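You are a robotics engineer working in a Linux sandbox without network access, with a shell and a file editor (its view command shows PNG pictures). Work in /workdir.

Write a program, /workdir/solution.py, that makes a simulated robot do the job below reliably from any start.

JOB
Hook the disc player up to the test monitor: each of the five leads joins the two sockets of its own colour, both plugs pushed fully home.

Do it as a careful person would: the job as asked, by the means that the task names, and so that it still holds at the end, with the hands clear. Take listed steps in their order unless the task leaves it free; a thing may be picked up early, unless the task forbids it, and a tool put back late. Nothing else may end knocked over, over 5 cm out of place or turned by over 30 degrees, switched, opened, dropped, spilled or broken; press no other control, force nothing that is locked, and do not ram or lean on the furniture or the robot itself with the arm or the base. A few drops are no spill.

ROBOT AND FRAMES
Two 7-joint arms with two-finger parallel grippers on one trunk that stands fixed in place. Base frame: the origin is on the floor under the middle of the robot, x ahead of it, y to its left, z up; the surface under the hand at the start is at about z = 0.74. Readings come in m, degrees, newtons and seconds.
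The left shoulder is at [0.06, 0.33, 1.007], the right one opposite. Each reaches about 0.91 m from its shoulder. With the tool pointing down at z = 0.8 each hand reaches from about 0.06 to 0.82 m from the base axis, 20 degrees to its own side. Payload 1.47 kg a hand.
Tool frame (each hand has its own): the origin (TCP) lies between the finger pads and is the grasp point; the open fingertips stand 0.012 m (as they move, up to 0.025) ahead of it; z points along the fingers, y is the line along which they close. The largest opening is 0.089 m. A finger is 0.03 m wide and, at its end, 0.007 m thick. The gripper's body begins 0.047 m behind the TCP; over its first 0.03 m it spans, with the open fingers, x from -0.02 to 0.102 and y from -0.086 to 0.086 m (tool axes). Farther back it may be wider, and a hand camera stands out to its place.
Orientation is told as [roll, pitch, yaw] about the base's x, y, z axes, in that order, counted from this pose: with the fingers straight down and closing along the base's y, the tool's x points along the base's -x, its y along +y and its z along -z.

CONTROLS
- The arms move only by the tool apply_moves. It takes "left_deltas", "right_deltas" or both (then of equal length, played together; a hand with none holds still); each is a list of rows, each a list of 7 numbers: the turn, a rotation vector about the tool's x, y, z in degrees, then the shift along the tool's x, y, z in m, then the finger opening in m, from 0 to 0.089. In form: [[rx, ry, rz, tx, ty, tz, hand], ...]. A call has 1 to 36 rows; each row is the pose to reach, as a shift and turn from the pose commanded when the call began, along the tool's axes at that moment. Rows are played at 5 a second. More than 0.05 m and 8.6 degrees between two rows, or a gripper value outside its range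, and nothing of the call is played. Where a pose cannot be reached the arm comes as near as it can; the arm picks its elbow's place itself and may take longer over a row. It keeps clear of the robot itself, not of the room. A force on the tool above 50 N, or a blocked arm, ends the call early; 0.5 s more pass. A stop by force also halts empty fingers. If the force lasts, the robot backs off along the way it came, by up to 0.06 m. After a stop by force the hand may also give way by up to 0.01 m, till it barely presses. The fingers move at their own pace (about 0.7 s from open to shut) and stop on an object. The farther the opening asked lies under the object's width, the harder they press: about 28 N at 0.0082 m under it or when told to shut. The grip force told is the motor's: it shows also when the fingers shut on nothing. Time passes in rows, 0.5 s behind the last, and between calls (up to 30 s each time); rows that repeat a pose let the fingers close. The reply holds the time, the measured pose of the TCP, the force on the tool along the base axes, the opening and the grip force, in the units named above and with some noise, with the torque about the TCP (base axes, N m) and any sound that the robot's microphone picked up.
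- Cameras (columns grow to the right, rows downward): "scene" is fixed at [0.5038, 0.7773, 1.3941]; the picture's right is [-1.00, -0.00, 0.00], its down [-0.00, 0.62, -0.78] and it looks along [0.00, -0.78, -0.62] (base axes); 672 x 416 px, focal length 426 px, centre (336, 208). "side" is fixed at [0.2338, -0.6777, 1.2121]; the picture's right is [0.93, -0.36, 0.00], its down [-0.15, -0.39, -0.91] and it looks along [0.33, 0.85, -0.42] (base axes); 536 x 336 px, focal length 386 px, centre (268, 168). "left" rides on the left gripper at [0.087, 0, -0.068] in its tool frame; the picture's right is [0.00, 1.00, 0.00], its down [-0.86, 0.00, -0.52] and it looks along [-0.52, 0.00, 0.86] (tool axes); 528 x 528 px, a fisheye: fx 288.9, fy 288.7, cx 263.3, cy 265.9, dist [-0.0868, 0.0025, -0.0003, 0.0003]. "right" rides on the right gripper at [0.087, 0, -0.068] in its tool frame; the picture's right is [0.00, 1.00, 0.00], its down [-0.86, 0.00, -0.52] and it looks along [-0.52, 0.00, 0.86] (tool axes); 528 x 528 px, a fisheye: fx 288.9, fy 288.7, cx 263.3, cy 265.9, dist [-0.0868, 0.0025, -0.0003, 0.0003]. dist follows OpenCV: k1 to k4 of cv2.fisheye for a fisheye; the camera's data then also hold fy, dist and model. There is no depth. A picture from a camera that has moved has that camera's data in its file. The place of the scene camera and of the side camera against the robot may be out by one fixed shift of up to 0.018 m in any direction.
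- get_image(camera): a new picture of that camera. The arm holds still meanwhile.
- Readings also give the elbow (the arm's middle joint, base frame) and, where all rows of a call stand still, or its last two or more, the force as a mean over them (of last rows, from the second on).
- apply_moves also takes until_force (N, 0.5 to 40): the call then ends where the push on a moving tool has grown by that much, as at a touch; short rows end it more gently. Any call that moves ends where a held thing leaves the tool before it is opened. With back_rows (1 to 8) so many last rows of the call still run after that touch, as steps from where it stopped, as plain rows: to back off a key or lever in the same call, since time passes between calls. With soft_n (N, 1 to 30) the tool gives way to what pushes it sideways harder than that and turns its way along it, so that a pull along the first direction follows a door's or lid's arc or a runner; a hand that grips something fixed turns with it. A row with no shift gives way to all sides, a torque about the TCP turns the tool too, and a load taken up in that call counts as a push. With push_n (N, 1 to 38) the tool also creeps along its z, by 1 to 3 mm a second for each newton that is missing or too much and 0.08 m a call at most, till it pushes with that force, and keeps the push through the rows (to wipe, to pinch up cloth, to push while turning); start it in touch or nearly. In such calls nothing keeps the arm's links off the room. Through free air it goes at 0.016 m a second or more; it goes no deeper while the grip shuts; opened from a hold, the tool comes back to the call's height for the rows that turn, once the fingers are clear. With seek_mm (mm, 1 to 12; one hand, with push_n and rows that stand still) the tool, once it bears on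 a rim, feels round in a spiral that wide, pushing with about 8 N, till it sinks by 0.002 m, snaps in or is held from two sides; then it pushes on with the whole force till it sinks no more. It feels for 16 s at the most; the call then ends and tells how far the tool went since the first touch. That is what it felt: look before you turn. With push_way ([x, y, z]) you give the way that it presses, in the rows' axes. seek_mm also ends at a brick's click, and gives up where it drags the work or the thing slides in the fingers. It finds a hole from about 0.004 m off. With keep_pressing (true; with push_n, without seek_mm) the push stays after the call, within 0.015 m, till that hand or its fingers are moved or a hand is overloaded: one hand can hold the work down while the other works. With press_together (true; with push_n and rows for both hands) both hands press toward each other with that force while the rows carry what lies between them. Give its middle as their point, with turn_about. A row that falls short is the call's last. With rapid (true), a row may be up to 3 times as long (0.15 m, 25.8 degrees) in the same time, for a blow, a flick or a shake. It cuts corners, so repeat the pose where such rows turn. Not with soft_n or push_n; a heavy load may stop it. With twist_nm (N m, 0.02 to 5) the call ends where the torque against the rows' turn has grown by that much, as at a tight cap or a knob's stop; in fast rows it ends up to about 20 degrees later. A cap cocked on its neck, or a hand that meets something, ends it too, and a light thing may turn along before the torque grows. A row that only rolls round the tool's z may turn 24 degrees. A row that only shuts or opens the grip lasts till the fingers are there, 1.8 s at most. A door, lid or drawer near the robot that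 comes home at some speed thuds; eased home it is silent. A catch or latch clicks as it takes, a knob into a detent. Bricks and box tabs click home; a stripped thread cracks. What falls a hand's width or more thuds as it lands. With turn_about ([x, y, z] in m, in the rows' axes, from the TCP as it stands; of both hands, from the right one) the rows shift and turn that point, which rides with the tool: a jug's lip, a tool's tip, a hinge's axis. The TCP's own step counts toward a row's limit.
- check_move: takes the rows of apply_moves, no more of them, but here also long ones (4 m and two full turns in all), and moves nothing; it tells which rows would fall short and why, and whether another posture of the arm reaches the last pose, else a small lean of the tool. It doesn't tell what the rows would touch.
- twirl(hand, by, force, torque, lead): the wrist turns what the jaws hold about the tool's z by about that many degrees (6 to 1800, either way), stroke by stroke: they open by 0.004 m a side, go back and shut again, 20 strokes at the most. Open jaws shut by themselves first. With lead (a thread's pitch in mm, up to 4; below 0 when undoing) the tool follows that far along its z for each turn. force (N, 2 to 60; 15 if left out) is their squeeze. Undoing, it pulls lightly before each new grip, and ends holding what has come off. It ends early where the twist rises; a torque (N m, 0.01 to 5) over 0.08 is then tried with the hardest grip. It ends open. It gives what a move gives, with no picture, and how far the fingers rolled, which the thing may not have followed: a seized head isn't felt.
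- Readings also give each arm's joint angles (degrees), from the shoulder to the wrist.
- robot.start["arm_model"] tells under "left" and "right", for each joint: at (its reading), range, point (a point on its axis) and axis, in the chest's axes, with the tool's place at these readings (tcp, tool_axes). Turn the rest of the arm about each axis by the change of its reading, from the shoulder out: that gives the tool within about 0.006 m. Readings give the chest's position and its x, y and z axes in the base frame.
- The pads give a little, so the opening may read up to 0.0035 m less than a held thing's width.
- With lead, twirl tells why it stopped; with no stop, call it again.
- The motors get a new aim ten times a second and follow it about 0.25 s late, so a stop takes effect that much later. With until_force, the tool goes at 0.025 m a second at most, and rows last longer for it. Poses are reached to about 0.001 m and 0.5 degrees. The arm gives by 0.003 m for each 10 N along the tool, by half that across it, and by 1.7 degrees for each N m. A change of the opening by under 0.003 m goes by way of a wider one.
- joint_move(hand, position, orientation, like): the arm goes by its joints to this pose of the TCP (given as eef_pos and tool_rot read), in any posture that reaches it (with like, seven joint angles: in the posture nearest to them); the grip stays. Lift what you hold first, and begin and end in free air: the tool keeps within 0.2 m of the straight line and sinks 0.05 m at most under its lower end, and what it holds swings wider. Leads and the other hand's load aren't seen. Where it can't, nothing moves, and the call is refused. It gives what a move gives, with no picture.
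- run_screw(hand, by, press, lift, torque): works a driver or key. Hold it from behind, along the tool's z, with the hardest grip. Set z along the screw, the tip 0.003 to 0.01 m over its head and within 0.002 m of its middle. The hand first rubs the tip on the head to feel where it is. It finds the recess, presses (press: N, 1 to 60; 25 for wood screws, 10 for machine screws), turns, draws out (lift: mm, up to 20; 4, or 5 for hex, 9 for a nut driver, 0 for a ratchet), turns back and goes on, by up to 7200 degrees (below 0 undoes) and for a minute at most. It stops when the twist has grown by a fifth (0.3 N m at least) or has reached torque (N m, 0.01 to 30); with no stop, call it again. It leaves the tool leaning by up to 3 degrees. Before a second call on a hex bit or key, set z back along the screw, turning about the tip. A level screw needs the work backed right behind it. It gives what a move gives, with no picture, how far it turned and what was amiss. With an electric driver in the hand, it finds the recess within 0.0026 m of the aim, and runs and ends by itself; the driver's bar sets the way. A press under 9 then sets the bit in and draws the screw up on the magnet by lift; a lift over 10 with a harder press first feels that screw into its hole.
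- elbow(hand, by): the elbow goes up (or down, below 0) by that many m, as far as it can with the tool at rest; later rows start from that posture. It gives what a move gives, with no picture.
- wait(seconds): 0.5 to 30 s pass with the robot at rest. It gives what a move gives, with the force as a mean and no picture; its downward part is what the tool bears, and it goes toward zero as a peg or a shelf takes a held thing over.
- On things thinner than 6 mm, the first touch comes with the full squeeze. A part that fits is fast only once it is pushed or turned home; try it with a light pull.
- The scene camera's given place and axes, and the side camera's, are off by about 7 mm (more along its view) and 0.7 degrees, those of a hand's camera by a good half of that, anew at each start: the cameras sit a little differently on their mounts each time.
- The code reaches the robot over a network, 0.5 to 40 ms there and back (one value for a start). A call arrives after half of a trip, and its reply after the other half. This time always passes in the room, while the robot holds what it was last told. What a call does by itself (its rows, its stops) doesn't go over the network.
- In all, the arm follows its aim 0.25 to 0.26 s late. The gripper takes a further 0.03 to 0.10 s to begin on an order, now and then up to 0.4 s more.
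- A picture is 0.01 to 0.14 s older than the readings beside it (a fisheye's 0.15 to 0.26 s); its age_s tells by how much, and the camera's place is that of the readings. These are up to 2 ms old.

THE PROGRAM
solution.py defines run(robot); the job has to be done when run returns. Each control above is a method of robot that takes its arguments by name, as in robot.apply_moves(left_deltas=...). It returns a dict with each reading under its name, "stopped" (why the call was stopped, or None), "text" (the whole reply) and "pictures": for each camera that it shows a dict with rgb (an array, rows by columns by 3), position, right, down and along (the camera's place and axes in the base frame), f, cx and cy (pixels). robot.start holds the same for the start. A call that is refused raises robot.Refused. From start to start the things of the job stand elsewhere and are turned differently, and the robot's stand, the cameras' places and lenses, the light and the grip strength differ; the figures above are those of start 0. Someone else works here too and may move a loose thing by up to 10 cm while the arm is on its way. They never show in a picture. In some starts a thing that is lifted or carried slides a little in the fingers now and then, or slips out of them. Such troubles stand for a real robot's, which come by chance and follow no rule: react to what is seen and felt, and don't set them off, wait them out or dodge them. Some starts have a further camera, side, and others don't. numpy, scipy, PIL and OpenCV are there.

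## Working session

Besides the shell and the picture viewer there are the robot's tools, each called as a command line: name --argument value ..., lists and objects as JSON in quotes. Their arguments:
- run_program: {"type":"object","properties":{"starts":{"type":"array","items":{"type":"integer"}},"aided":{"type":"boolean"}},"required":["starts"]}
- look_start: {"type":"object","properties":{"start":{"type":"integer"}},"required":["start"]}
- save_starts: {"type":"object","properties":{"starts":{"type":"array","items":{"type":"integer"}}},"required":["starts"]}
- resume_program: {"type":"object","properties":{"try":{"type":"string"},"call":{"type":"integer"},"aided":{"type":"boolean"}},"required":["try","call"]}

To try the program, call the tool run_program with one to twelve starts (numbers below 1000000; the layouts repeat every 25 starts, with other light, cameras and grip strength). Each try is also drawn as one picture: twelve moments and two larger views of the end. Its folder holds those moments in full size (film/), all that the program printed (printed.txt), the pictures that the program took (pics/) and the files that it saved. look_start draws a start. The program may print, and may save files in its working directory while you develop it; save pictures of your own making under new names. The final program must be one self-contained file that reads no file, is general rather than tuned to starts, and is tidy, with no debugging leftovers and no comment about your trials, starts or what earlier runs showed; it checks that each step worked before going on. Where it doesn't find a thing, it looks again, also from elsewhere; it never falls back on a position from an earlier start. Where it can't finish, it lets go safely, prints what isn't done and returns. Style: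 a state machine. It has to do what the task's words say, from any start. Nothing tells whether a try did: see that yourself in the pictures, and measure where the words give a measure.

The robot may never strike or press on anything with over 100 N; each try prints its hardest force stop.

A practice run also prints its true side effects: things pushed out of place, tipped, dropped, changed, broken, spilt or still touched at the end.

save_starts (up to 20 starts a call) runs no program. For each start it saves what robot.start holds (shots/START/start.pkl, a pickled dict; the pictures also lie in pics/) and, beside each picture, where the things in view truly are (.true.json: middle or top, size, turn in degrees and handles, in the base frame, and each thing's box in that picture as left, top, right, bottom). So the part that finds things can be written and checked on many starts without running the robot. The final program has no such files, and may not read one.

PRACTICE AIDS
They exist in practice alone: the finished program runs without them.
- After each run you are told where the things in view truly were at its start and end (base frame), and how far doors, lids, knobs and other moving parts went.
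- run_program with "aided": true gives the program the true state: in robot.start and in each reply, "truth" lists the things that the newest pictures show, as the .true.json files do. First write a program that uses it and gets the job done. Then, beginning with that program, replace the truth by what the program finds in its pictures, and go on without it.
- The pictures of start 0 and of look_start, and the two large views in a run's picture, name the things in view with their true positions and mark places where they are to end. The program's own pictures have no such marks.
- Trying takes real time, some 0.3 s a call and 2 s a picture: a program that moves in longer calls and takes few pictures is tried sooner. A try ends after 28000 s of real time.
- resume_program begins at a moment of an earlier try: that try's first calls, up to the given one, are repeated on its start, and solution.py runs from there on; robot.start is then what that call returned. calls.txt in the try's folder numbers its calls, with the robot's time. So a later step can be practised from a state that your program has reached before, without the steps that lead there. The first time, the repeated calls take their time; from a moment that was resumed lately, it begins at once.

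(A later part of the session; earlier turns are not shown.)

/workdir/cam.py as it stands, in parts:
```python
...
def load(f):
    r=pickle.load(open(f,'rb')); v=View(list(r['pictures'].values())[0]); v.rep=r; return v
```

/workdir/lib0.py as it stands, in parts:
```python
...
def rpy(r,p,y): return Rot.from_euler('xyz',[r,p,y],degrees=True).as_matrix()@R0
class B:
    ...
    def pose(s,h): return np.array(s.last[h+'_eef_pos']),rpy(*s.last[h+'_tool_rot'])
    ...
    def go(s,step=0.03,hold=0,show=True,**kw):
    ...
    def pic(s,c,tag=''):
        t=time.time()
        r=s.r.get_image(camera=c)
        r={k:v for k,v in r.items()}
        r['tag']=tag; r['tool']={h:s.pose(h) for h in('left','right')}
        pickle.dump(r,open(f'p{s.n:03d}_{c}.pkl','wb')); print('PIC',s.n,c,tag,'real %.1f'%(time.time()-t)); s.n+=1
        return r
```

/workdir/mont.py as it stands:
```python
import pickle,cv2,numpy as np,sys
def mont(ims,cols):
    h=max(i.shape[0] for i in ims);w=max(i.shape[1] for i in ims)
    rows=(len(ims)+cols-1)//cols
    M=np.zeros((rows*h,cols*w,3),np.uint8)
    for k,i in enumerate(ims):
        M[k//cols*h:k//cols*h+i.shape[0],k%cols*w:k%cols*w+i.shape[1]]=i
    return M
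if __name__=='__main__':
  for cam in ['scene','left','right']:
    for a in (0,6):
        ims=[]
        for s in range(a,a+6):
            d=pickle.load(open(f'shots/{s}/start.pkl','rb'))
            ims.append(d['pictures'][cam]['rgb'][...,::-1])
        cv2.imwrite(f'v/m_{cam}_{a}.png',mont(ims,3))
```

View /workdir/v/a.png

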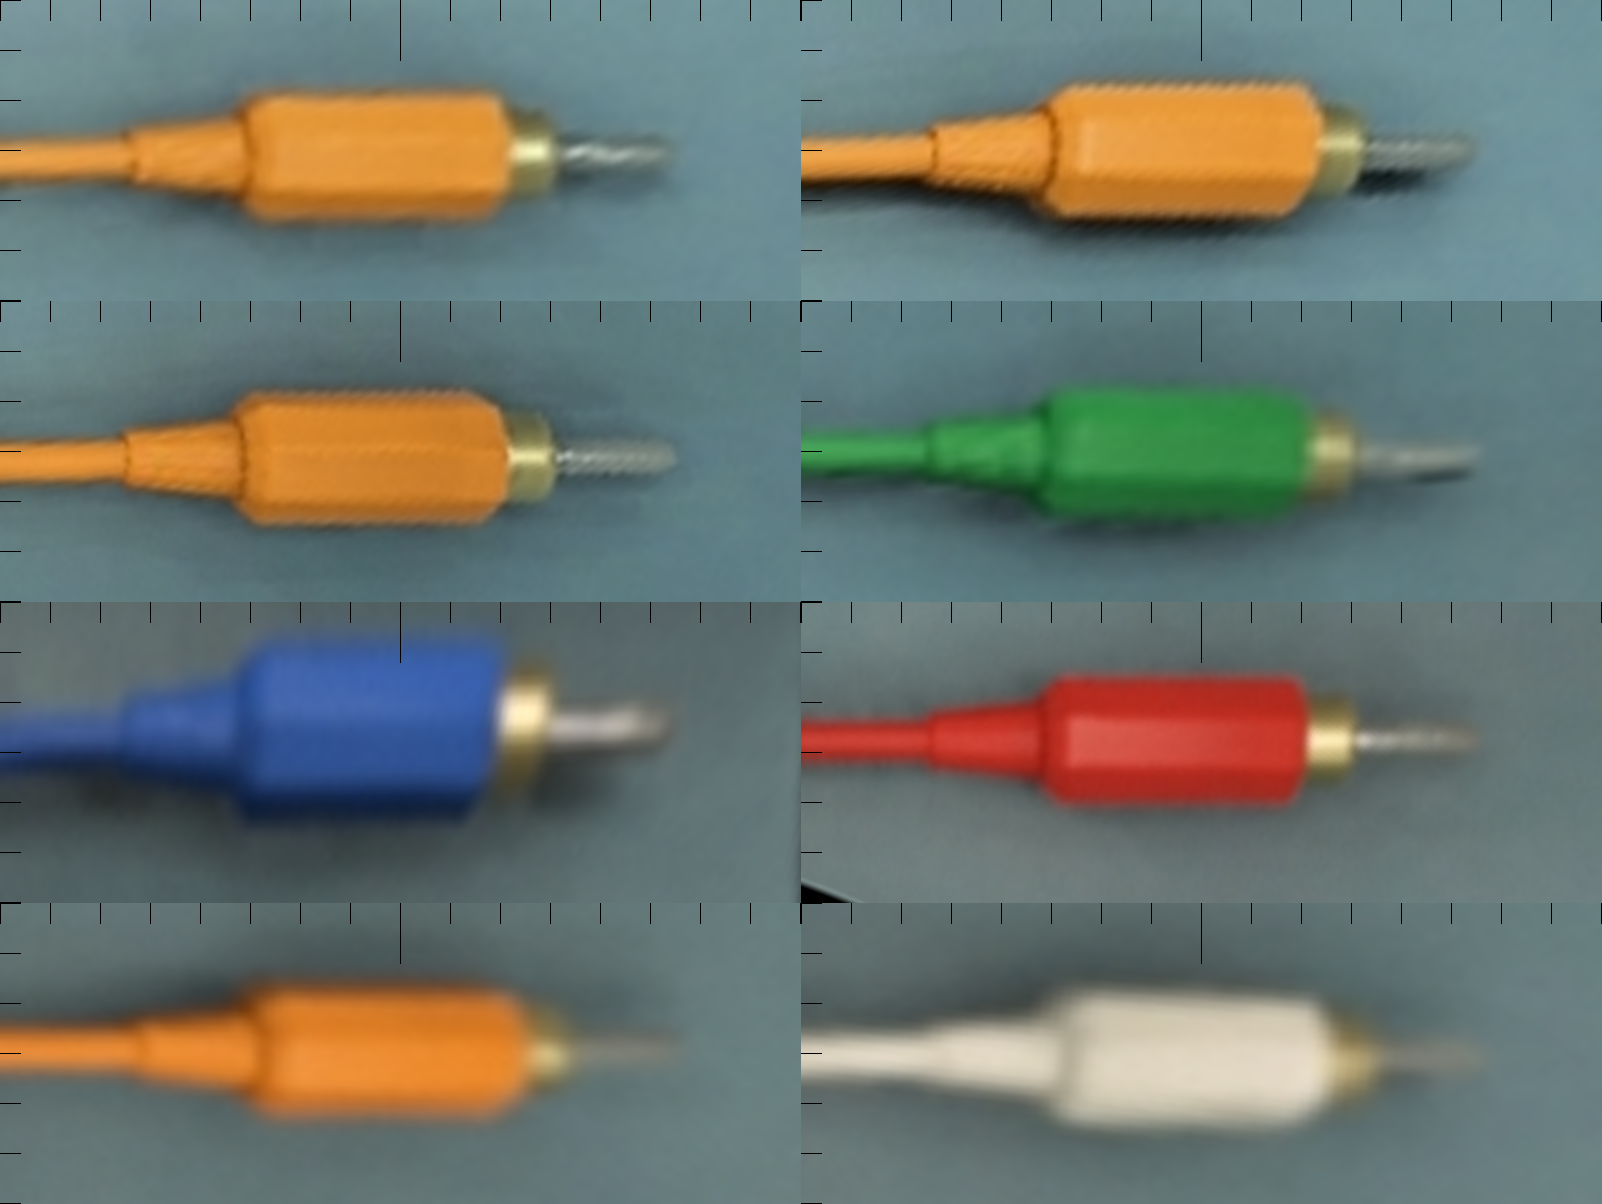

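```bash
cd /workdir; cat lib0.py > solution.py; cat >> solution.py <<'E'
def exact(b,h,p,R,w,n=3):
    p=np.array(p,float)
    b.go(**{h:(p,R,w)},hold=2)
    for k in range(n):
        e=p-b.pose(h)[0]
        if np.linalg.norm(e)<0.0003: break
        b.go(**{h:(b.cmd[h][0]+e,R,w)},hold=2)
def job(b,h,c,d,S,yaw):
    d=np.array([*d,0.]);d/=np.linalg.norm(d)
    R=rpy(0,0,np.degrees(np.arctan2(d[1],d[0])))
    g=np.array([*c,0.7665])-0.005*d
    b.go(**{h:(g+[0,0,0.06],R,0.03)},step=0.045)
    exact(b,h,g+[0,0,0.02],R,0.03)
    b.pic(h,'above')
    b.go(**{h:(b.cmd[h][0]-[0,0,0.02],R,0.03)},step=0.01,hold=2)
    b.pic(h,'down')
    b.go(**{h:(b.cmd[h][0],R,0.0)},hold=3)
    zt=b.pose(h)[0][2]-0.7463
    b.pic(h,'closed')
    b.go(**{h:(b.cmd[h][0]+[0,0,0.05],R,0.0)},hold=2)
    b.pic(h,'lifted')
    R=rpy(0,0,yaw); n=np.array([np.cos(np.radians(yaw)),np.sin(np.radians(yaw)),0])
    T=np.array(S)+[0,0,zt]-0.0325*n
    b.go(**{h:(T-0.02*n+[0,0,0.025],R,0.0)},hold=2)
    b.pic(h,'front')
    exact(b,h,T-0.004*n,R,0.0)
    b.pic(h,'aligned')
    for k in range(26):
        r=b.go(**{h:(b.cmd[h][0]+0.001*n,R,0.0)},hold=2,show=False)
        p=b.pose(h)[0]-T; F=np.array(r[h+'_force'])
        print(k,'depth %.1f lat %.1f z %.1f'%(p@n*1e3,p@np.cross([0,0,1],n)*1e3,p[2]*1e3),'F %.1f'%(F@n),F,r[h+'_moment'],r[h+'_width'],[l for l in r['text'].split('\n') if 'sound' in l or 'heard' in l],r['stopped'])
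        if k==0: print(r['text'])
        if abs(F@n)>28: break
    b.pic(h,'in')
    b.go(**{h:(b.pose(h)[0]-0.001*n,R,0.0)},hold=2)
    b.go(**{h:(b.cmd[h][0],R,0.024)},hold=3)
    b.pic(h,'open')
    b.go(**{h:(b.cmd[h][0]+[0,0,0.04],R,0.024)},hold=2)
    b.go(**{h:(b.cmd[h][0]-0.04*n,R,0.089)},hold=4)
    b.pic(h,'after')
def run(robot):
    b=B(robot)
    job(b,'left',(0.486,0.274),(0.002,0.026),[0.7011,0.1645,0.7725],8.5)
    b.go(left=([0.5,0.3,0.9],rpy(0,0,30),0.089))
    job(b,'right',(0.581,-0.209),(0.004,-0.025),[0.6955,-0.046,0.7730],-2.0)
    b.pic('scene');b.pic('side')
E
```

```text
(no output)
```

run_program --starts '[0]'

```text
start 0: the program ran to its end; ended at 114 s after 107 calls; force stops 0; side effects: none; picture: runs/005_start0/film.png
truly, at the start (base frame, m): red phono lead middle [0.446, 0.116, 0.744]; red plug middle [0.428, 0.367, 0.746], turned 9.0 degrees; red plug middle [0.505, -0.126, 0.747], turned 112.0 degrees; white phono lead middle [0.433, -0.009, 0.743]; white plug middle [0.412, 0.237, 0.746], turned 16.0 degrees; white plug middle [0.485, -0.251, 0.746], turned 44.0 degrees; green phono lead middle [0.487, 0.061, 0.743]; green plug middle [0.551, 0.303, 0.746], turned 1.0 degrees; green plug middle [0.433, -0.185, 0.747], turned 75.0 degrees; orange phono lead middle [0.521, 0.031, 0.744]; orange plug middle [0.486, 0.274, 0.746], turned 8.0 degrees; orange plug middle [0.581, -0.209, 0.746], turned -180.0 degrees; blue phono lead middle [0.645, 0.139, 0.743]; blue plug middle [0.632, 0.39, 0.746], turned 14.0 degrees; blue plug middle [0.662, -0.112, 0.746], turned 23.0 degrees; blue damper middle [0.503, 0.476, 0.753], turned -90.0 degrees
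truly, at the end (base frame, m): red phono lead middle [0.446, 0.116, 0.744]; red plug middle [0.428, 0.367, 0.746], turned 9.0 degrees; red plug middle [0.505, -0.126, 0.747], turned 112.0 degrees; white phono lead middle [0.433, -0.009, 0.743]; white plug middle [0.412, 0.237, 0.746], turned 16.0 degrees; white plug middle [0.485, -0.251, 0.746], turned 60.0 degrees; green phono lead middle [0.487, 0.061, 0.743]; green plug middle [0.551, 0.303, 0.747], turned 169.0 degrees; green plug middle [0.433, -0.185, 0.747], turned 0.0 degrees; orange phono lead middle [0.566, 0.061, 0.754]; orange plug middle [0.691, 0.161, 0.772], turned 116.0 degrees; orange plug middle [0.696, -0.045, 0.772], turned 86.0 degrees; blue phono lead middle [0.645, 0.139, 0.743]; blue plug middle [0.632, 0.39, 0.746], turned 14.0 degrees; blue plug middle [0.662, -0.112, 0.746], turned 23.0 degrees; test monitor middle [0.795, -0.049, 0.844], turned -92.0 degrees
.2  -2. ] [-0.1, 0.27, -0.07] 0.0127 [] None
10 depth 2.2 lat 0.4 z 0.3 F -16.8 [-16.9  -3.1   0.5] [-0.08, 0.25, -0.04] 0.0127 [] None
11 depth 2.7 lat 0.8 z -0.5 F -20.5 [-20.6  -3.5   0.4] [-0.05, 0.36, -0.1] 0.0127 [] None
12 depth 3.8 lat 0.8 z -0.6 F -17.9 [-17.9  -0.9  -1.3] [-0.05, 0.34, -0.08] 0.0127 [] None
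13 depth 4.5 lat 1.1 z -0.7 F -19.4 [-19.5  -1.6  -1.2] [-0.02, 0.34, -0.11] 0.0127 [] None
14 depth 4.6 lat 1.1 z -0.7 F -21.5 [-21.6  -2.2  -0.6] [-0.04, 0.35, -0.11] 0.0127 [] None
15 depth 6.4 lat 1.4 z -1.3 F -17.4 [-17.4  -1.1  -1. ] [0.0, 0.44, -0.08] 0.0127 [] None
16 depth 6.8 lat 1.6 z -1.3 F -19.6 [-19.6  -0.6  -1.4] [-0.02, 0.39, -0.07] 0.0127 [] None
17 depth 7.5 lat 1.6 z -1.1 F -19.8 [-19.8  -0.9  -2.2] [-0.01, 0.42, -0.11] 0.0127 [] None
18 depth 11.9 lat 1.1 z -1.2 F -10.7 [-10.7   1.   -5.1] [-0.01, 0.35, 0.01] 0.0127 [] None
19 depth 11.9 lat 1.1 z -1.2 F -11.0 [-11.    1.2  -2.8] [0.04, 0.36, 0.01] 0.0127 [] None
20 depth 13.9 lat 1.4 z -1.1 F -10.1 [-10.1  -0.3  -5. ] [0.01, 0.31, -0.05] 0.0127 [] None
21 depth 13.9 lat 1.3 z -1.0 F -12.7 [-12.7   0.   -3.7] [0.02, 0.32, -0.01] 0.0127 [] None
22 depth 15.1 lat 1.3 z -1.0 F -12.6 [-12.6   1.1  -4.5] [0.0, 0.34, 0.0] 0.0127 [] None
23 depth 16.4 lat 1.0 z -1.0 F -12.1 [-12.1  -0.3  -3.6] [0.03, 0.31, 0.0] 0.0127 [] None
24 depth 18.0 lat 0.9 z -1.1 F -9.6 [-9.6  0.7 -5.2] [0.03, 0.36, 0.01] 0.0127 [] None
25 depth 18.1 lat 0.9 z -1.0 F -12.6 [-12.6  -0.4  -2.9] [0.0, 0.35, 0.0] 0.0127 [] None
PIC 15 right in real 1.7
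GO {'right': [0.6801, -0.0446, 0.7926]} {} real 2.6 stopped None []
   108.5 right [0.6805, -0.0446, 0.792] [0.1, -0.1, -2.0] [2.4, 1.9, -3.5] [0.06, 0.08, 0.08] 0.0127 28.6 [29.6, 54.7, -8.2, 64.3, 7.6, 61.4, -156.8]
GO {'right': [0.6801, -0.0446, 0.7926]} {} real 3.2 stopped None []
   110.4 right [0.6805, -0.0446, 0.792] [0.0, -0.1, -2.1] [-0.2, 0.7, 0.2] [0.01, 0.01, 0.02] 0.0235 0.0 [29.6, 54.7, -8.2, 64.1, 7.6, 61.5, -156.7]
PIC 16 right open real 1.6
GO {'right': [0.6801, -0.0446, 0.8326]} {} real 1.1 stopped None []
   111.8 right [0.6805, -0.0439, 0.8335] [0.0, -0.1, -2.1] [0.4, -0.2, -0.2] [-0.01, 0.01, 0.01] 0.0235 0.1 [29.3, 51.8, -7.9, 62.3, 6.8, 66.2, -156.3]
GO {'right': [0.6401, -0.0432, 0.8326]} {} real 1.3 stopped None []
   113.5 right [0.6405, -0.0439, 0.8322] [0.1, -0.1, -2.1] [-0.1, 0.3, 0.0] [-0.03, -0.01, -0.02] 0.0887 0.0 [31.6, 42.7, -7.7, 78.3, 6.1, 59.2, -155.0]
PIC 17 right after real 1.6
PIC 18 scene  real 0.9
PIC 19 side  real 0.8
```

```bash
cd /workdir; grep -v "^PIC" runs/005_start0/printed.txt | cut -c1-150 | grep -v "^right_\|^left_\|chest\|joints allow" | sed 's/real.*//' | head -110; python3 - <<'E'
import cv2,pickle,glob
from mont import mont
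from cam import *
d='runs/005_start0/'
fs=sorted(glob.glob(d+'p0*.pkl'))
ims=[cv2.resize(load(f).rgb[230:460,164:364,::-1],None,fx=2,fy=2,interpolation=cv2.INTER_CUBIC) for f in fs[:18]]
cv2.imwrite('v/a.png',mont([ims[i] for i in(1,3,5,6,8,10,12,14,15,17)],5))
E
```

```text
GO {'left': [0.4856, 0.269, 0.8265]} {} 
   2.8 left [0.4873, 0.2684, 0.8257] [0.0, -0.1, 85.5] [-0.6, -0.3, -0.1] [0.03, 0.01, -0.01] 0.0298 0.0 [74.5, 15.0, -66.2, 135.0, 21.0, 40.8, -101.7
GO {'left': [0.4856, 0.269, 0.7865]} {} 
   4.1 left [0.4874, 0.2686, 0.7865] [-0.1, -0.1, 85.3] [0.3, -0.2, 0.3] [0.04, 0.0, -0.02] 0.0298 0.1 [65.6, 21.1, -56.0, 135.5, 30.2, 36.2, -108.5]
GO {'left': [0.4838, 0.2694, 0.7865]} {} 
   5.2 left [0.4851, 0.2693, 0.7866] [-0.1, -0.1, 85.3] [0.3, 0.2, -0.3] [0.0, 0.05, 0.0] 0.0298 0.1 [65.9, 20.7, -56.3, 136.0, 29.9, 35.9, -108.3]
GO {'left': [0.4843, 0.2691, 0.7864]} {} 
   6.4 left [0.4852, 0.2694, 0.7866] [-0.1, -0.1, 85.3] [-1.2, 0.0, -0.2] [0.0, 0.0, -0.02] 0.0298 0.0 [65.9, 20.7, -56.3, 136.0, 29.9, 35.9, -108.3]
GO {'left': [0.4848, 0.2688, 0.7863]} {} 
   7.5 left [0.4852, 0.2694, 0.7866] [-0.1, -0.1, 85.3] [0.6, 0.3, 0.7] [0.02, -0.01, 0.03] 0.0298 0.0 [65.9, 20.7, -56.3, 136.0, 29.9, 35.9, -108.3]
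GO {'left': [0.4848, 0.2688, 0.7663]} {} 
   9.1 left [0.4853, 0.2687, 0.7659] [0.0, -0.1, 85.7] [-0.4, 0.2, -0.4] [0.01, 0.02, -0.01] 0.0298 0.1 [63.1, 24.6, -52.6, 135.5, 35.8, 34.3, -111.9]
GO {'left': [0.4848, 0.2688, 0.7663]} {} 
   10.7 left [0.4853, 0.2687, 0.7659] [0.0, -0.1, 85.7] [-0.5, -0.2, -0.5] [-0.02, -0.01, -0.02] 0.0126 28.1 [63.1, 24.6, -52.6, 135.5, 35.8, 34.3, -1
GO {'left': [0.4848, 0.2688, 0.8163]} {} 
   12.0 left [0.4852, 0.2695, 0.8157] [0.0, -0.1, 85.7] [0.4, -0.7, 0.4] [-0.01, 0.02, 0.01] 0.0126 27.6 [72.1, 16.0, -63.6, 135.7, 22.8, 39.3, -102.9
GO {'left': [0.6492, 0.1567, 0.8171]} {} 
   15.0 left [0.65, 0.1563, 0.8166] [-0.1, -0.2, 8.6] [0.1, -0.6, 0.0] [-0.03, 0.0, 0.02] 0.0126 27.9 [40.7, 41.7, -31.4, 89.3, 24.7, 55.8, -169.6]
GO {'left': [0.665, 0.1591, 0.7921]} {} 
   16.2 left [0.6651, 0.1605, 0.7922] [-0.1, -0.2, 8.7] [-0.3, -0.4, 0.0] [0.02, 0.01, -0.01] 0.0126 27.7 [38.9, 46.7, -31.2, 85.3, 27.3, 55.4, -171.2
GO {'left': [0.6649, 0.1577, 0.792]} {} 
   17.3 left [0.665, 0.1586, 0.7921] [-0.1, -0.2, 8.7] [0.4, -0.5, 0.5] [-0.03, 0.01, -0.03] 0.0126 27.7 [39.0, 46.8, -31.1, 85.1, 27.2, 55.5, -170.9]
GO {'left': [0.6649, 0.1582, 0.792]} {} 
   18.4 left [0.665, 0.1586, 0.7922] [-0.1, -0.2, 8.7] [-0.9, 0.3, -0.4] [0.04, 0.02, 0.01] 0.0126 28.1 [39.0, 46.8, -31.1, 85.1, 27.2, 55.5, -170.9]
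GO {'left': [0.6649, 0.1587, 0.7919]} {} 
   19.6 left [0.665, 0.1586, 0.7922] [-0.1, -0.2, 8.7] [-1.1, -0.7, 0.5] [0.02, 0.0, 0.0] 0.0126 28.3 [39.0, 46.8, -31.1, 85.1, 27.2, 55.5, -170.9]
0 depth -2.8 lat -0.7 z -0.1 F 0.3 [ 0.3  0.1 -0.2] [0.0, 0.02, -0.02] 0.0126 [] None
time: 20.8
1 depth -1.9 lat 0.1 z -0.1 F 0.0 [ 0.1 -0.6 -0.4] [-0.04, 0.02, 0.0] 0.0126 [] None
2 depth -0.6 lat 0.2 z 0.8 F 0.6 [ 0.7 -0.3 -0.4] [0.03, -0.04, 0.02] 0.0126 [] None
3 depth 0.0 lat -0.0 z 0.7 F -0.4 [-0.4  0.2 -0.2] [0.02, -0.03, -0.02] 0.0126 [] None
4 depth 0.9 lat -0.2 z 0.5 F -0.6 [-0.8  1.3 -1.5] [-0.01, 0.06, 0.01] 0.0126 [] None
5 depth 2.1 lat -0.1 z -0.6 F 0.4 [ 0.3  0.8 -0.7] [0.02, 0.0, 0.04] 0.0126 [] None
6 depth 1.7 lat -0.4 z -0.3 F -1.6 [-1.4 -1.2 -0.3] [0.01, 0.06, 0.0] 0.0126 [] None
7 depth 3.2 lat 0.0 z -0.4 F -1.8 [-1.9  0.7 -2.5] [-0.05, 0.08, -0.02] 0.0126 [] None
8 depth 4.3 lat 0.1 z -0.4 F -3.0 [-3.1  0.7 -2.1] [-0.01, 0.1, 0.02] 0.0126 [] None
9 depth 4.8 lat 0.1 z -0.5 F -2.7 [-2.7  0.1  0.6] [0.02, 0.03, 0.01] 0.0126 [] None
10 depth 6.6 lat 0.1 z -0.6 F -1.0 [-1.   0.2 -1.1] [-0.01, 0.06, 0.02] 0.0126 [] None
11 depth 6.9 lat 0.1 z -0.6 F -2.7 [-2.9  1.2 -0.1] [0.02, 0.05, 0.02] 0.0126 [] None
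12 depth 7.9 lat 0.1 z -0.5 F -3.7 [-3.8  0.1  0. ] [0.02, 0.09, 0.03] 0.0126 [] None
13 depth 8.0 lat 0.1 z -0.5 F -4.3 [-4.4  0.1 -0.3] [0.03, 0.1, 0.05] 0.0126 [] None
14 depth 8.8 lat 0.1 z -0.7 F -6.2 [-6.4  0.9  2.4] [0.02, 0.05, 0.07] 0.0126 [] None
15 depth 9.2 lat -0.1 z -0.7 F -8.0 [-8.4  2.2  2.4] [0.03, 0.12, 0.14] 0.0126 [] None
16 depth 9.9 lat 0.0 z -0.3 F -9.6 [-10.    1.9   2.1] [0.04, 0.11, 0.11] 0.0126 [] None
17 depth 10.2 lat 0.0 z -0.3 F -10.7 [-11.2   2.6   2.3] [0.04, 0.13, 0.1] 0.0126 [] None
18 depth 12.2 lat 0.0 z -0.4 F -8.7 [-9.1  2.2  2.4] [0.01, 0.09, 0.11] 0.0126 [] None
19 depth 13.5 lat 0.0 z -0.4 F -7.8 [-8.1  1.1  1.7] [0.05, 0.07, 0.07] 0.0126 ['heard: snap'] None
20 depth 14.3 lat -0.1 z -0.3 F -8.7 [-9.   1.3  1.6] [0.04, 0.12, 0.07] 0.0126 [] None
21 depth 14.6 lat -0.2 z -0.3 F -10.2 [-10.6   1.9   2.8] [0.03, 0.13, 0.1] 0.0126 [] None
22 depth 14.8 lat -0.3 z -0.3 F -14.3 [-14.6   1.2   4.7] [0.06, 0.14, 0.13] 0.0126 [] None
23 depth 15.9 lat -1.0 z -0.5 F -13.2 [-13.6   1.6   4.5] [0.06, 0.16, 0.12] 0.0126 [] None
24 depth 16.0 lat -0.9 z -0.5 F -11.3 [-11.5   0.6   2.2] [0.0, 0.16, 0.06] 0.0126 [] None
25 depth 17.0 lat -1.3 z -0.8 F -13.6 [-13.8   0.    2.4] [-0.01, 0.16, 0.12] 0.0126 [] None
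GO {'left': [0.685, 0.1608, 0.7913]} {} 
   50.3 left [0.6857, 0.1609, 0.7911] [0.0, 0.0, 8.4] [-0.4, 0.2, -0.4] [-0.01, 0.06, 0.05] 0.0126 28.0 [35.6, 50.5, -29.7, 78.0, 26.7, 58.5, -170.6]
GO {'left': [0.685, 0.1608, 0.7913]} {} 
   51.9 left [0.6857, 0.1609, 0.7911] [0.0, 0.0, 8.4] [0.6, 0.0, -0.2] [0.01, -0.02, -0.01] 0.0239 0.0 [35.6, 50.5, -29.7, 78.0, 26.7, 58.5, -170.6]
GO {'left': [0.685, 0.1608, 0.8313]} {} 
   53.2 left [0.6865, 0.1607, 0.8319] [0.0, 0.0, 8.4] [-0.5, 0.3, -0.5] [0.01, 0.0, -0.01] 0.0239 0.1 [35.5, 47.2, -30.1, 76.5, 24.5, 62.8, -169.4]
GO {'left': [0.6455, 0.1548, 0.8313]} {} 
   55.0 left [0.6463, 0.1542, 0.832] [-0.2, 0.1, 8.3] [1.3, 0.1, 0.7] [0.0, -0.01, 0.0] 0.0891 0.1 [41.8, 40.1, -32.5, 89.4, 24.4, 57.7, -169.6]
GO {'left': [0.5, 0.3, 0.9]} {} 
   58.0 left [0.4991, 0.3004, 0.9003] [0.1, -0.1, 30.0] [0.5, 0.2, -0.6] [0.0, 0.01, 0.01] 0.0891 0.1 [54.6, -1.3, -50.5, 129.5, -1.4, 51.3, -145.1]
GO {'right': [0.5802, -0.2041, 0.8265]} {} 
   60.9 right [0.5807, -0.2049, 0.8275] [-0.2, -0.2, -81.0] [-0.2, 0.1, -0.1] [-0.02, 0.02, 0.01] 0.0297 0.2 [41.3, 25.8, -30.3, 111.1, 17.1, 47.7, -9
GO {'right': [0.5802, -0.2041, 0.7865]} {} 
   62.2 right [0.5808, -0.2053, 0.7871] [-0.1, -0.2, -80.9] [-0.1, -0.2, 0.1] [0.03, 0.0, 0.0] 0.0297 0.1 [39.3, 30.0, -27.6, 112.1, 19.8, 42.6, -99.0
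GO {'right': [0.5796, -0.2028, 0.7859]} {} 
   63.4 right [0.5796, -0.2042, 0.7862] [-0.1, -0.2, -80.9] [0.4, -0.4, -0.2] [0.03, -0.01, 0.01] 0.0297 0.0 [39.4, 30.0, -27.5, 112.4, 19.8, 42.4, -9
GO {'right': [0.5802, -0.2027, 0.7862]} {} 
   64.5 right [0.5806, -0.2039, 0.7864] [-0.1, -0.2, -80.9] [0.1, -0.1, 0.5] [0.03, 0.05, -0.01] 0.0297 0.1 [39.3, 30.1, -27.5, 112.2, 19.8, 42.5, -98
GO {'right': [0.5798, -0.2029, 0.7863]} {} 
   65.6 right [0.5806, -0.2039, 0.7864] [-0.1, -0.2, -80.9] [-0.2, 1.2, 0.7] [-0.01, 0.01, -0.01] 0.0297 0.0 [39.3, 30.1, -27.5, 112.2, 19.8, 42.5, -9
GO {'right': [0.5798, -0.2029, 0.7663]} {} 
   67.2 right [0.5807, -0.2028, 0.7668] [-0.1, -0.2, -80.9] [0.4, -0.3, -0.5] [-0.02, -0.04, 0.0] 0.0297 0.0 [38.3, 32.4, -26.0, 112.1, 21.1, 40.2, -9
GO {'right': [0.5798, -0.2029, 0.7663]} {} 
   68.8 right [0.5807, -0.2028, 0.7669] [-0.1, -0.2, -80.9] [-0.2, 0.3, 0.3] [0.0, 0.03, -0.02] 0.0132 27.8 [38.3, 32.4, -26.0, 112.1, 21.1, 40.2, -99
GO {'right': [0.5798, -0.2029, 0.8163]} {} 
   70.2 right [0.58, -0.2013, 0.8158] [-0.1, -0.2, -80.9] [-0.5, 0.6, -0.8] [0.03, 0.01, 0.01] 0.0132 27.8 [41.3, 27.0, -29.7, 111.6, 17.9, 46.2, -97.
GO {'right': [0.643, -0.0442, 0.8186]} {} 
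   73.1 right [0.6425, -0.0447, 0.8186] [0.3, 0.1, -2.2] [-0.1, 0.9, -0.5] [0.03, -0.01, 0.03] 0.0127 27.6 [32.7, 44.3, -9.5, 78.1, 8.2, 58.2, -156.2]
GO {'right': [0.659, -0.0447, 0.7936]} {} 
   74.3 right [0.6567, -0.0445, 0.7895] [-0.1, 0.3, -2.1] [-1.7, 0.1, -2.5] [0.04, 0.19, 0.05] 0.0127 27.7 [31.5, 50.0, -8.9, 73.0, 8.1, 57.9, -156.6]
GO {'right': [0.6613, -0.045, 0.7977]} {} 
   75.4 right [0.6584, -0.0444, 0.793] [-0.1, 0.6, -2.1] [-2.6, 0.0, -3.8] [0.01, 0.26, 0.0] 0.0127 28.0 [31.2, 50.2, -8.8, 72.0, 8.1, 59.0, -156.6]
GO {'right': [0.662, -0.0453, 0.7983]} {} 
   76.6 right [0.6588, -0.0444, 0.7935] [-0.1, 0.6, -2.1] [-5.5, -0.6, -4.3] [0.01, 0.27, -0.01] 0.0127 28.6 [31.2, 50.3, -8.8, 71.7, 8.0, 59.2, -156.
GO {'right': [0.6622, -0.0456, 0.7984]} {} 
   77.7 right [0.6587, -0.0447, 0.7938] [0.0, 0.6, -1.9] [-3.6, 1.4, -5.9] [0.02, 0.31, 0.1] 0.0127 27.6 [31.1, 50.2, -8.7, 71.7, 8.1, 59.2, -156.8]
0 depth -3.9 lat 0.0 z 0.2 F -6.7 [-6.7  0.9 -3.1] [-0.02, 0.28, 0.02] 0.0127 [] None
time: 78.9
1 depth -3.3 lat -0.1 z 0.3 F -7.9 [-7.9  0.1 -2.9] [0.03, 0.27, 0.01] 0.0127 [] None
2 depth -3.1 lat 0.1 z 0.4 F -8.7 [-8.7  0.1 -3.5] [0.02, 0.23, 0.0] 0.0127 [] None
3 depth -2.5 lat 0.3 z 0.4 F -10.5 [-10.5  -0.6  -1.9] [-0.02, 0.26, -0.01] 0.0127 [] None
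4 depth -2.3 lat 0.3 z 0.4 F -11.0 [-11.1  -1.5  -2.1] [-0.02, 0.28, -0.03] 0.0127 [] None
5 depth -1.8 lat 0.2 z 0.2 F -13.1 [-13.2  -2.1  -1. ] [-0.01, 0.28, -0.06] 0.0127 [] None
6 depth -0.2 lat 0.5 z 0.6 F -10.9 [-10.9  -1.   -2. ] [-0.04, 0.31, -0.05] 0.0127 [] None
7 depth 2.0 lat 0.3 z 0.2 F -10.8 [-10.8  -0.4  -2.1] [-0.02, 0.24, -0.04] 0.0127 ['heard: snap'] None
8 depth 2.1 lat 0.3 z 0.3 F -11.6 [-11.6  -0.8  -3. ] [-0.03, 0.3, -0.03] 0.0127 [] None
9 depth 2.1 lat 0.3 z 0.3 F -14.0 [-14.1  -1.2  -2. ] [-0.1, 0.27, -0.07] 0.0127 [] None
10 depth 2.2 lat 0.4 z 0.3 F -16.8 [-16.9  -3.1   0.5] [-0.08, 0.25, -0.04] 0.0127 [] None
11 depth 2.7 lat 0.8 z -0.5 F -20.5 [-20.6  -3.5   0.4] [-0.05, 0.36, -0.1] 0.0127 [] None
12 depth 3.8 lat 0.8 z -0.6 F -17.9 [-17.9  -0.9  -1.3] [-0.05, 0.34, -0.08] 0.0127 [] None
13 depth 4.5 lat 1.1 z -0.7 F -19.4 [-19.5  -1.6  -1.2] [-0.02, 0.34, -0.11] 0.0127 [] None
14 depth 4.6 lat 1.1 z -0.7 F -21.5 [-21.6  -2.2  -0.6] [-0.04, 0.35, -0.11] 0.0127 [] None
15 depth 6.4 lat 1.4 z -1.3 F -17.4 [-17.4  -1.1  -1. ] [0.0, 0.44, -0.08] 0.0127 [] None
16 depth 6.8 lat 1.6 z -1.3 F -19.6 [-19.6  -0.6  -1.4] [-0.02, 0.39, -0.07] 0.0127 [] None
17 depth 7.5 lat 1.6 z -1.1 F -19.8 [-19.8  -0.9  -2.2] [-0.01, 0.42, -0.11] 0.0127 [] None
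18 depth 11.9 lat 1.1 z -1.2 F -10.7 [-10.7   1.   -5.1] [-0.01, 0.35, 0.01] 0.0127 [] None
19 depth 11.9 lat 1.1 z -1.2 F -11.0 [-11.    1.2  -2.8] [0.04, 0.36, 0.01] 0.0127 [] None
```

View /workdir/v/a.png

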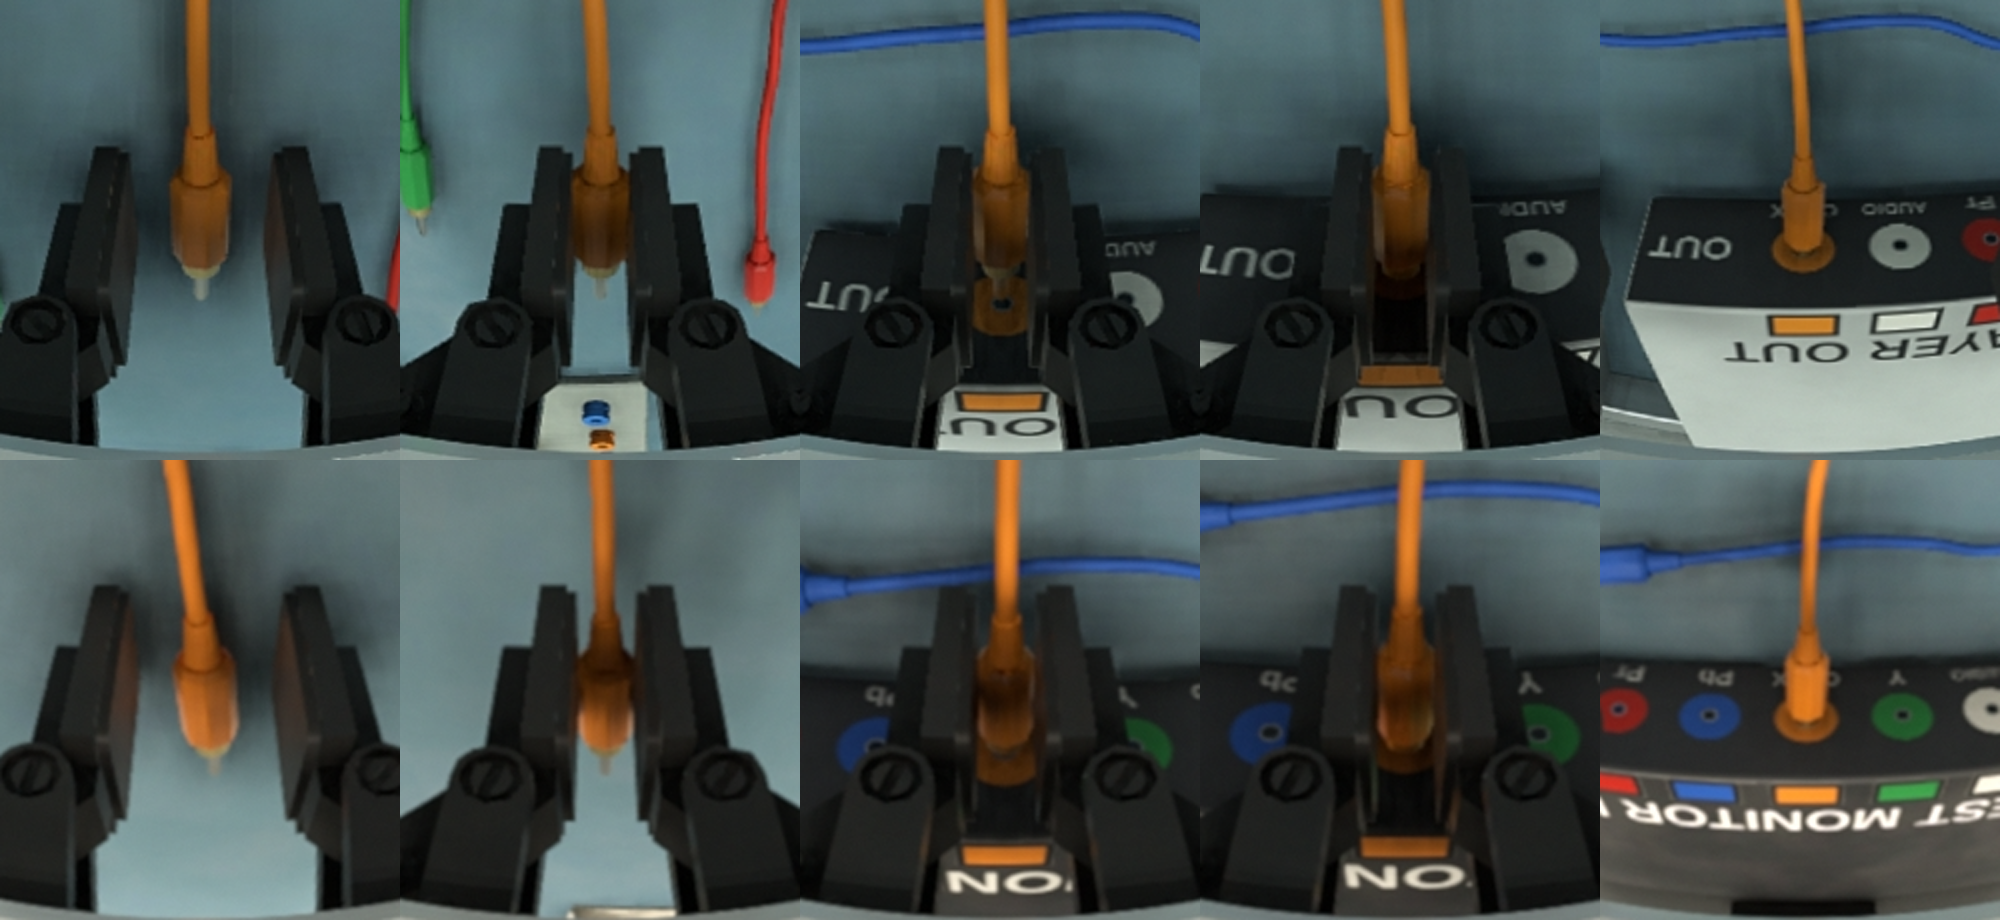

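```bash
cd /workdir; cat lib0.py > solution.py; cat >> solution.py <<'E'
def run(robot):
    b=B(robot)
    b.go(left=([0.52,0.24,1.0],rpy(0,0,0),0.089),right=([0.52,-0.14,1.0],rpy(0,0,0),0.089),hold=2,step=0.045,show=False)
    b.pic('left');b.pic('right')
    b.go(left=([0.60,0.22,0.92],rpy(0,0,0),0.089),right=([0.60,-0.07,0.92],rpy(0,0,0),0.089),hold=2,step=0.045,show=False)
    b.pic('left');b.pic('right')
E
```

```text
(no output)
```

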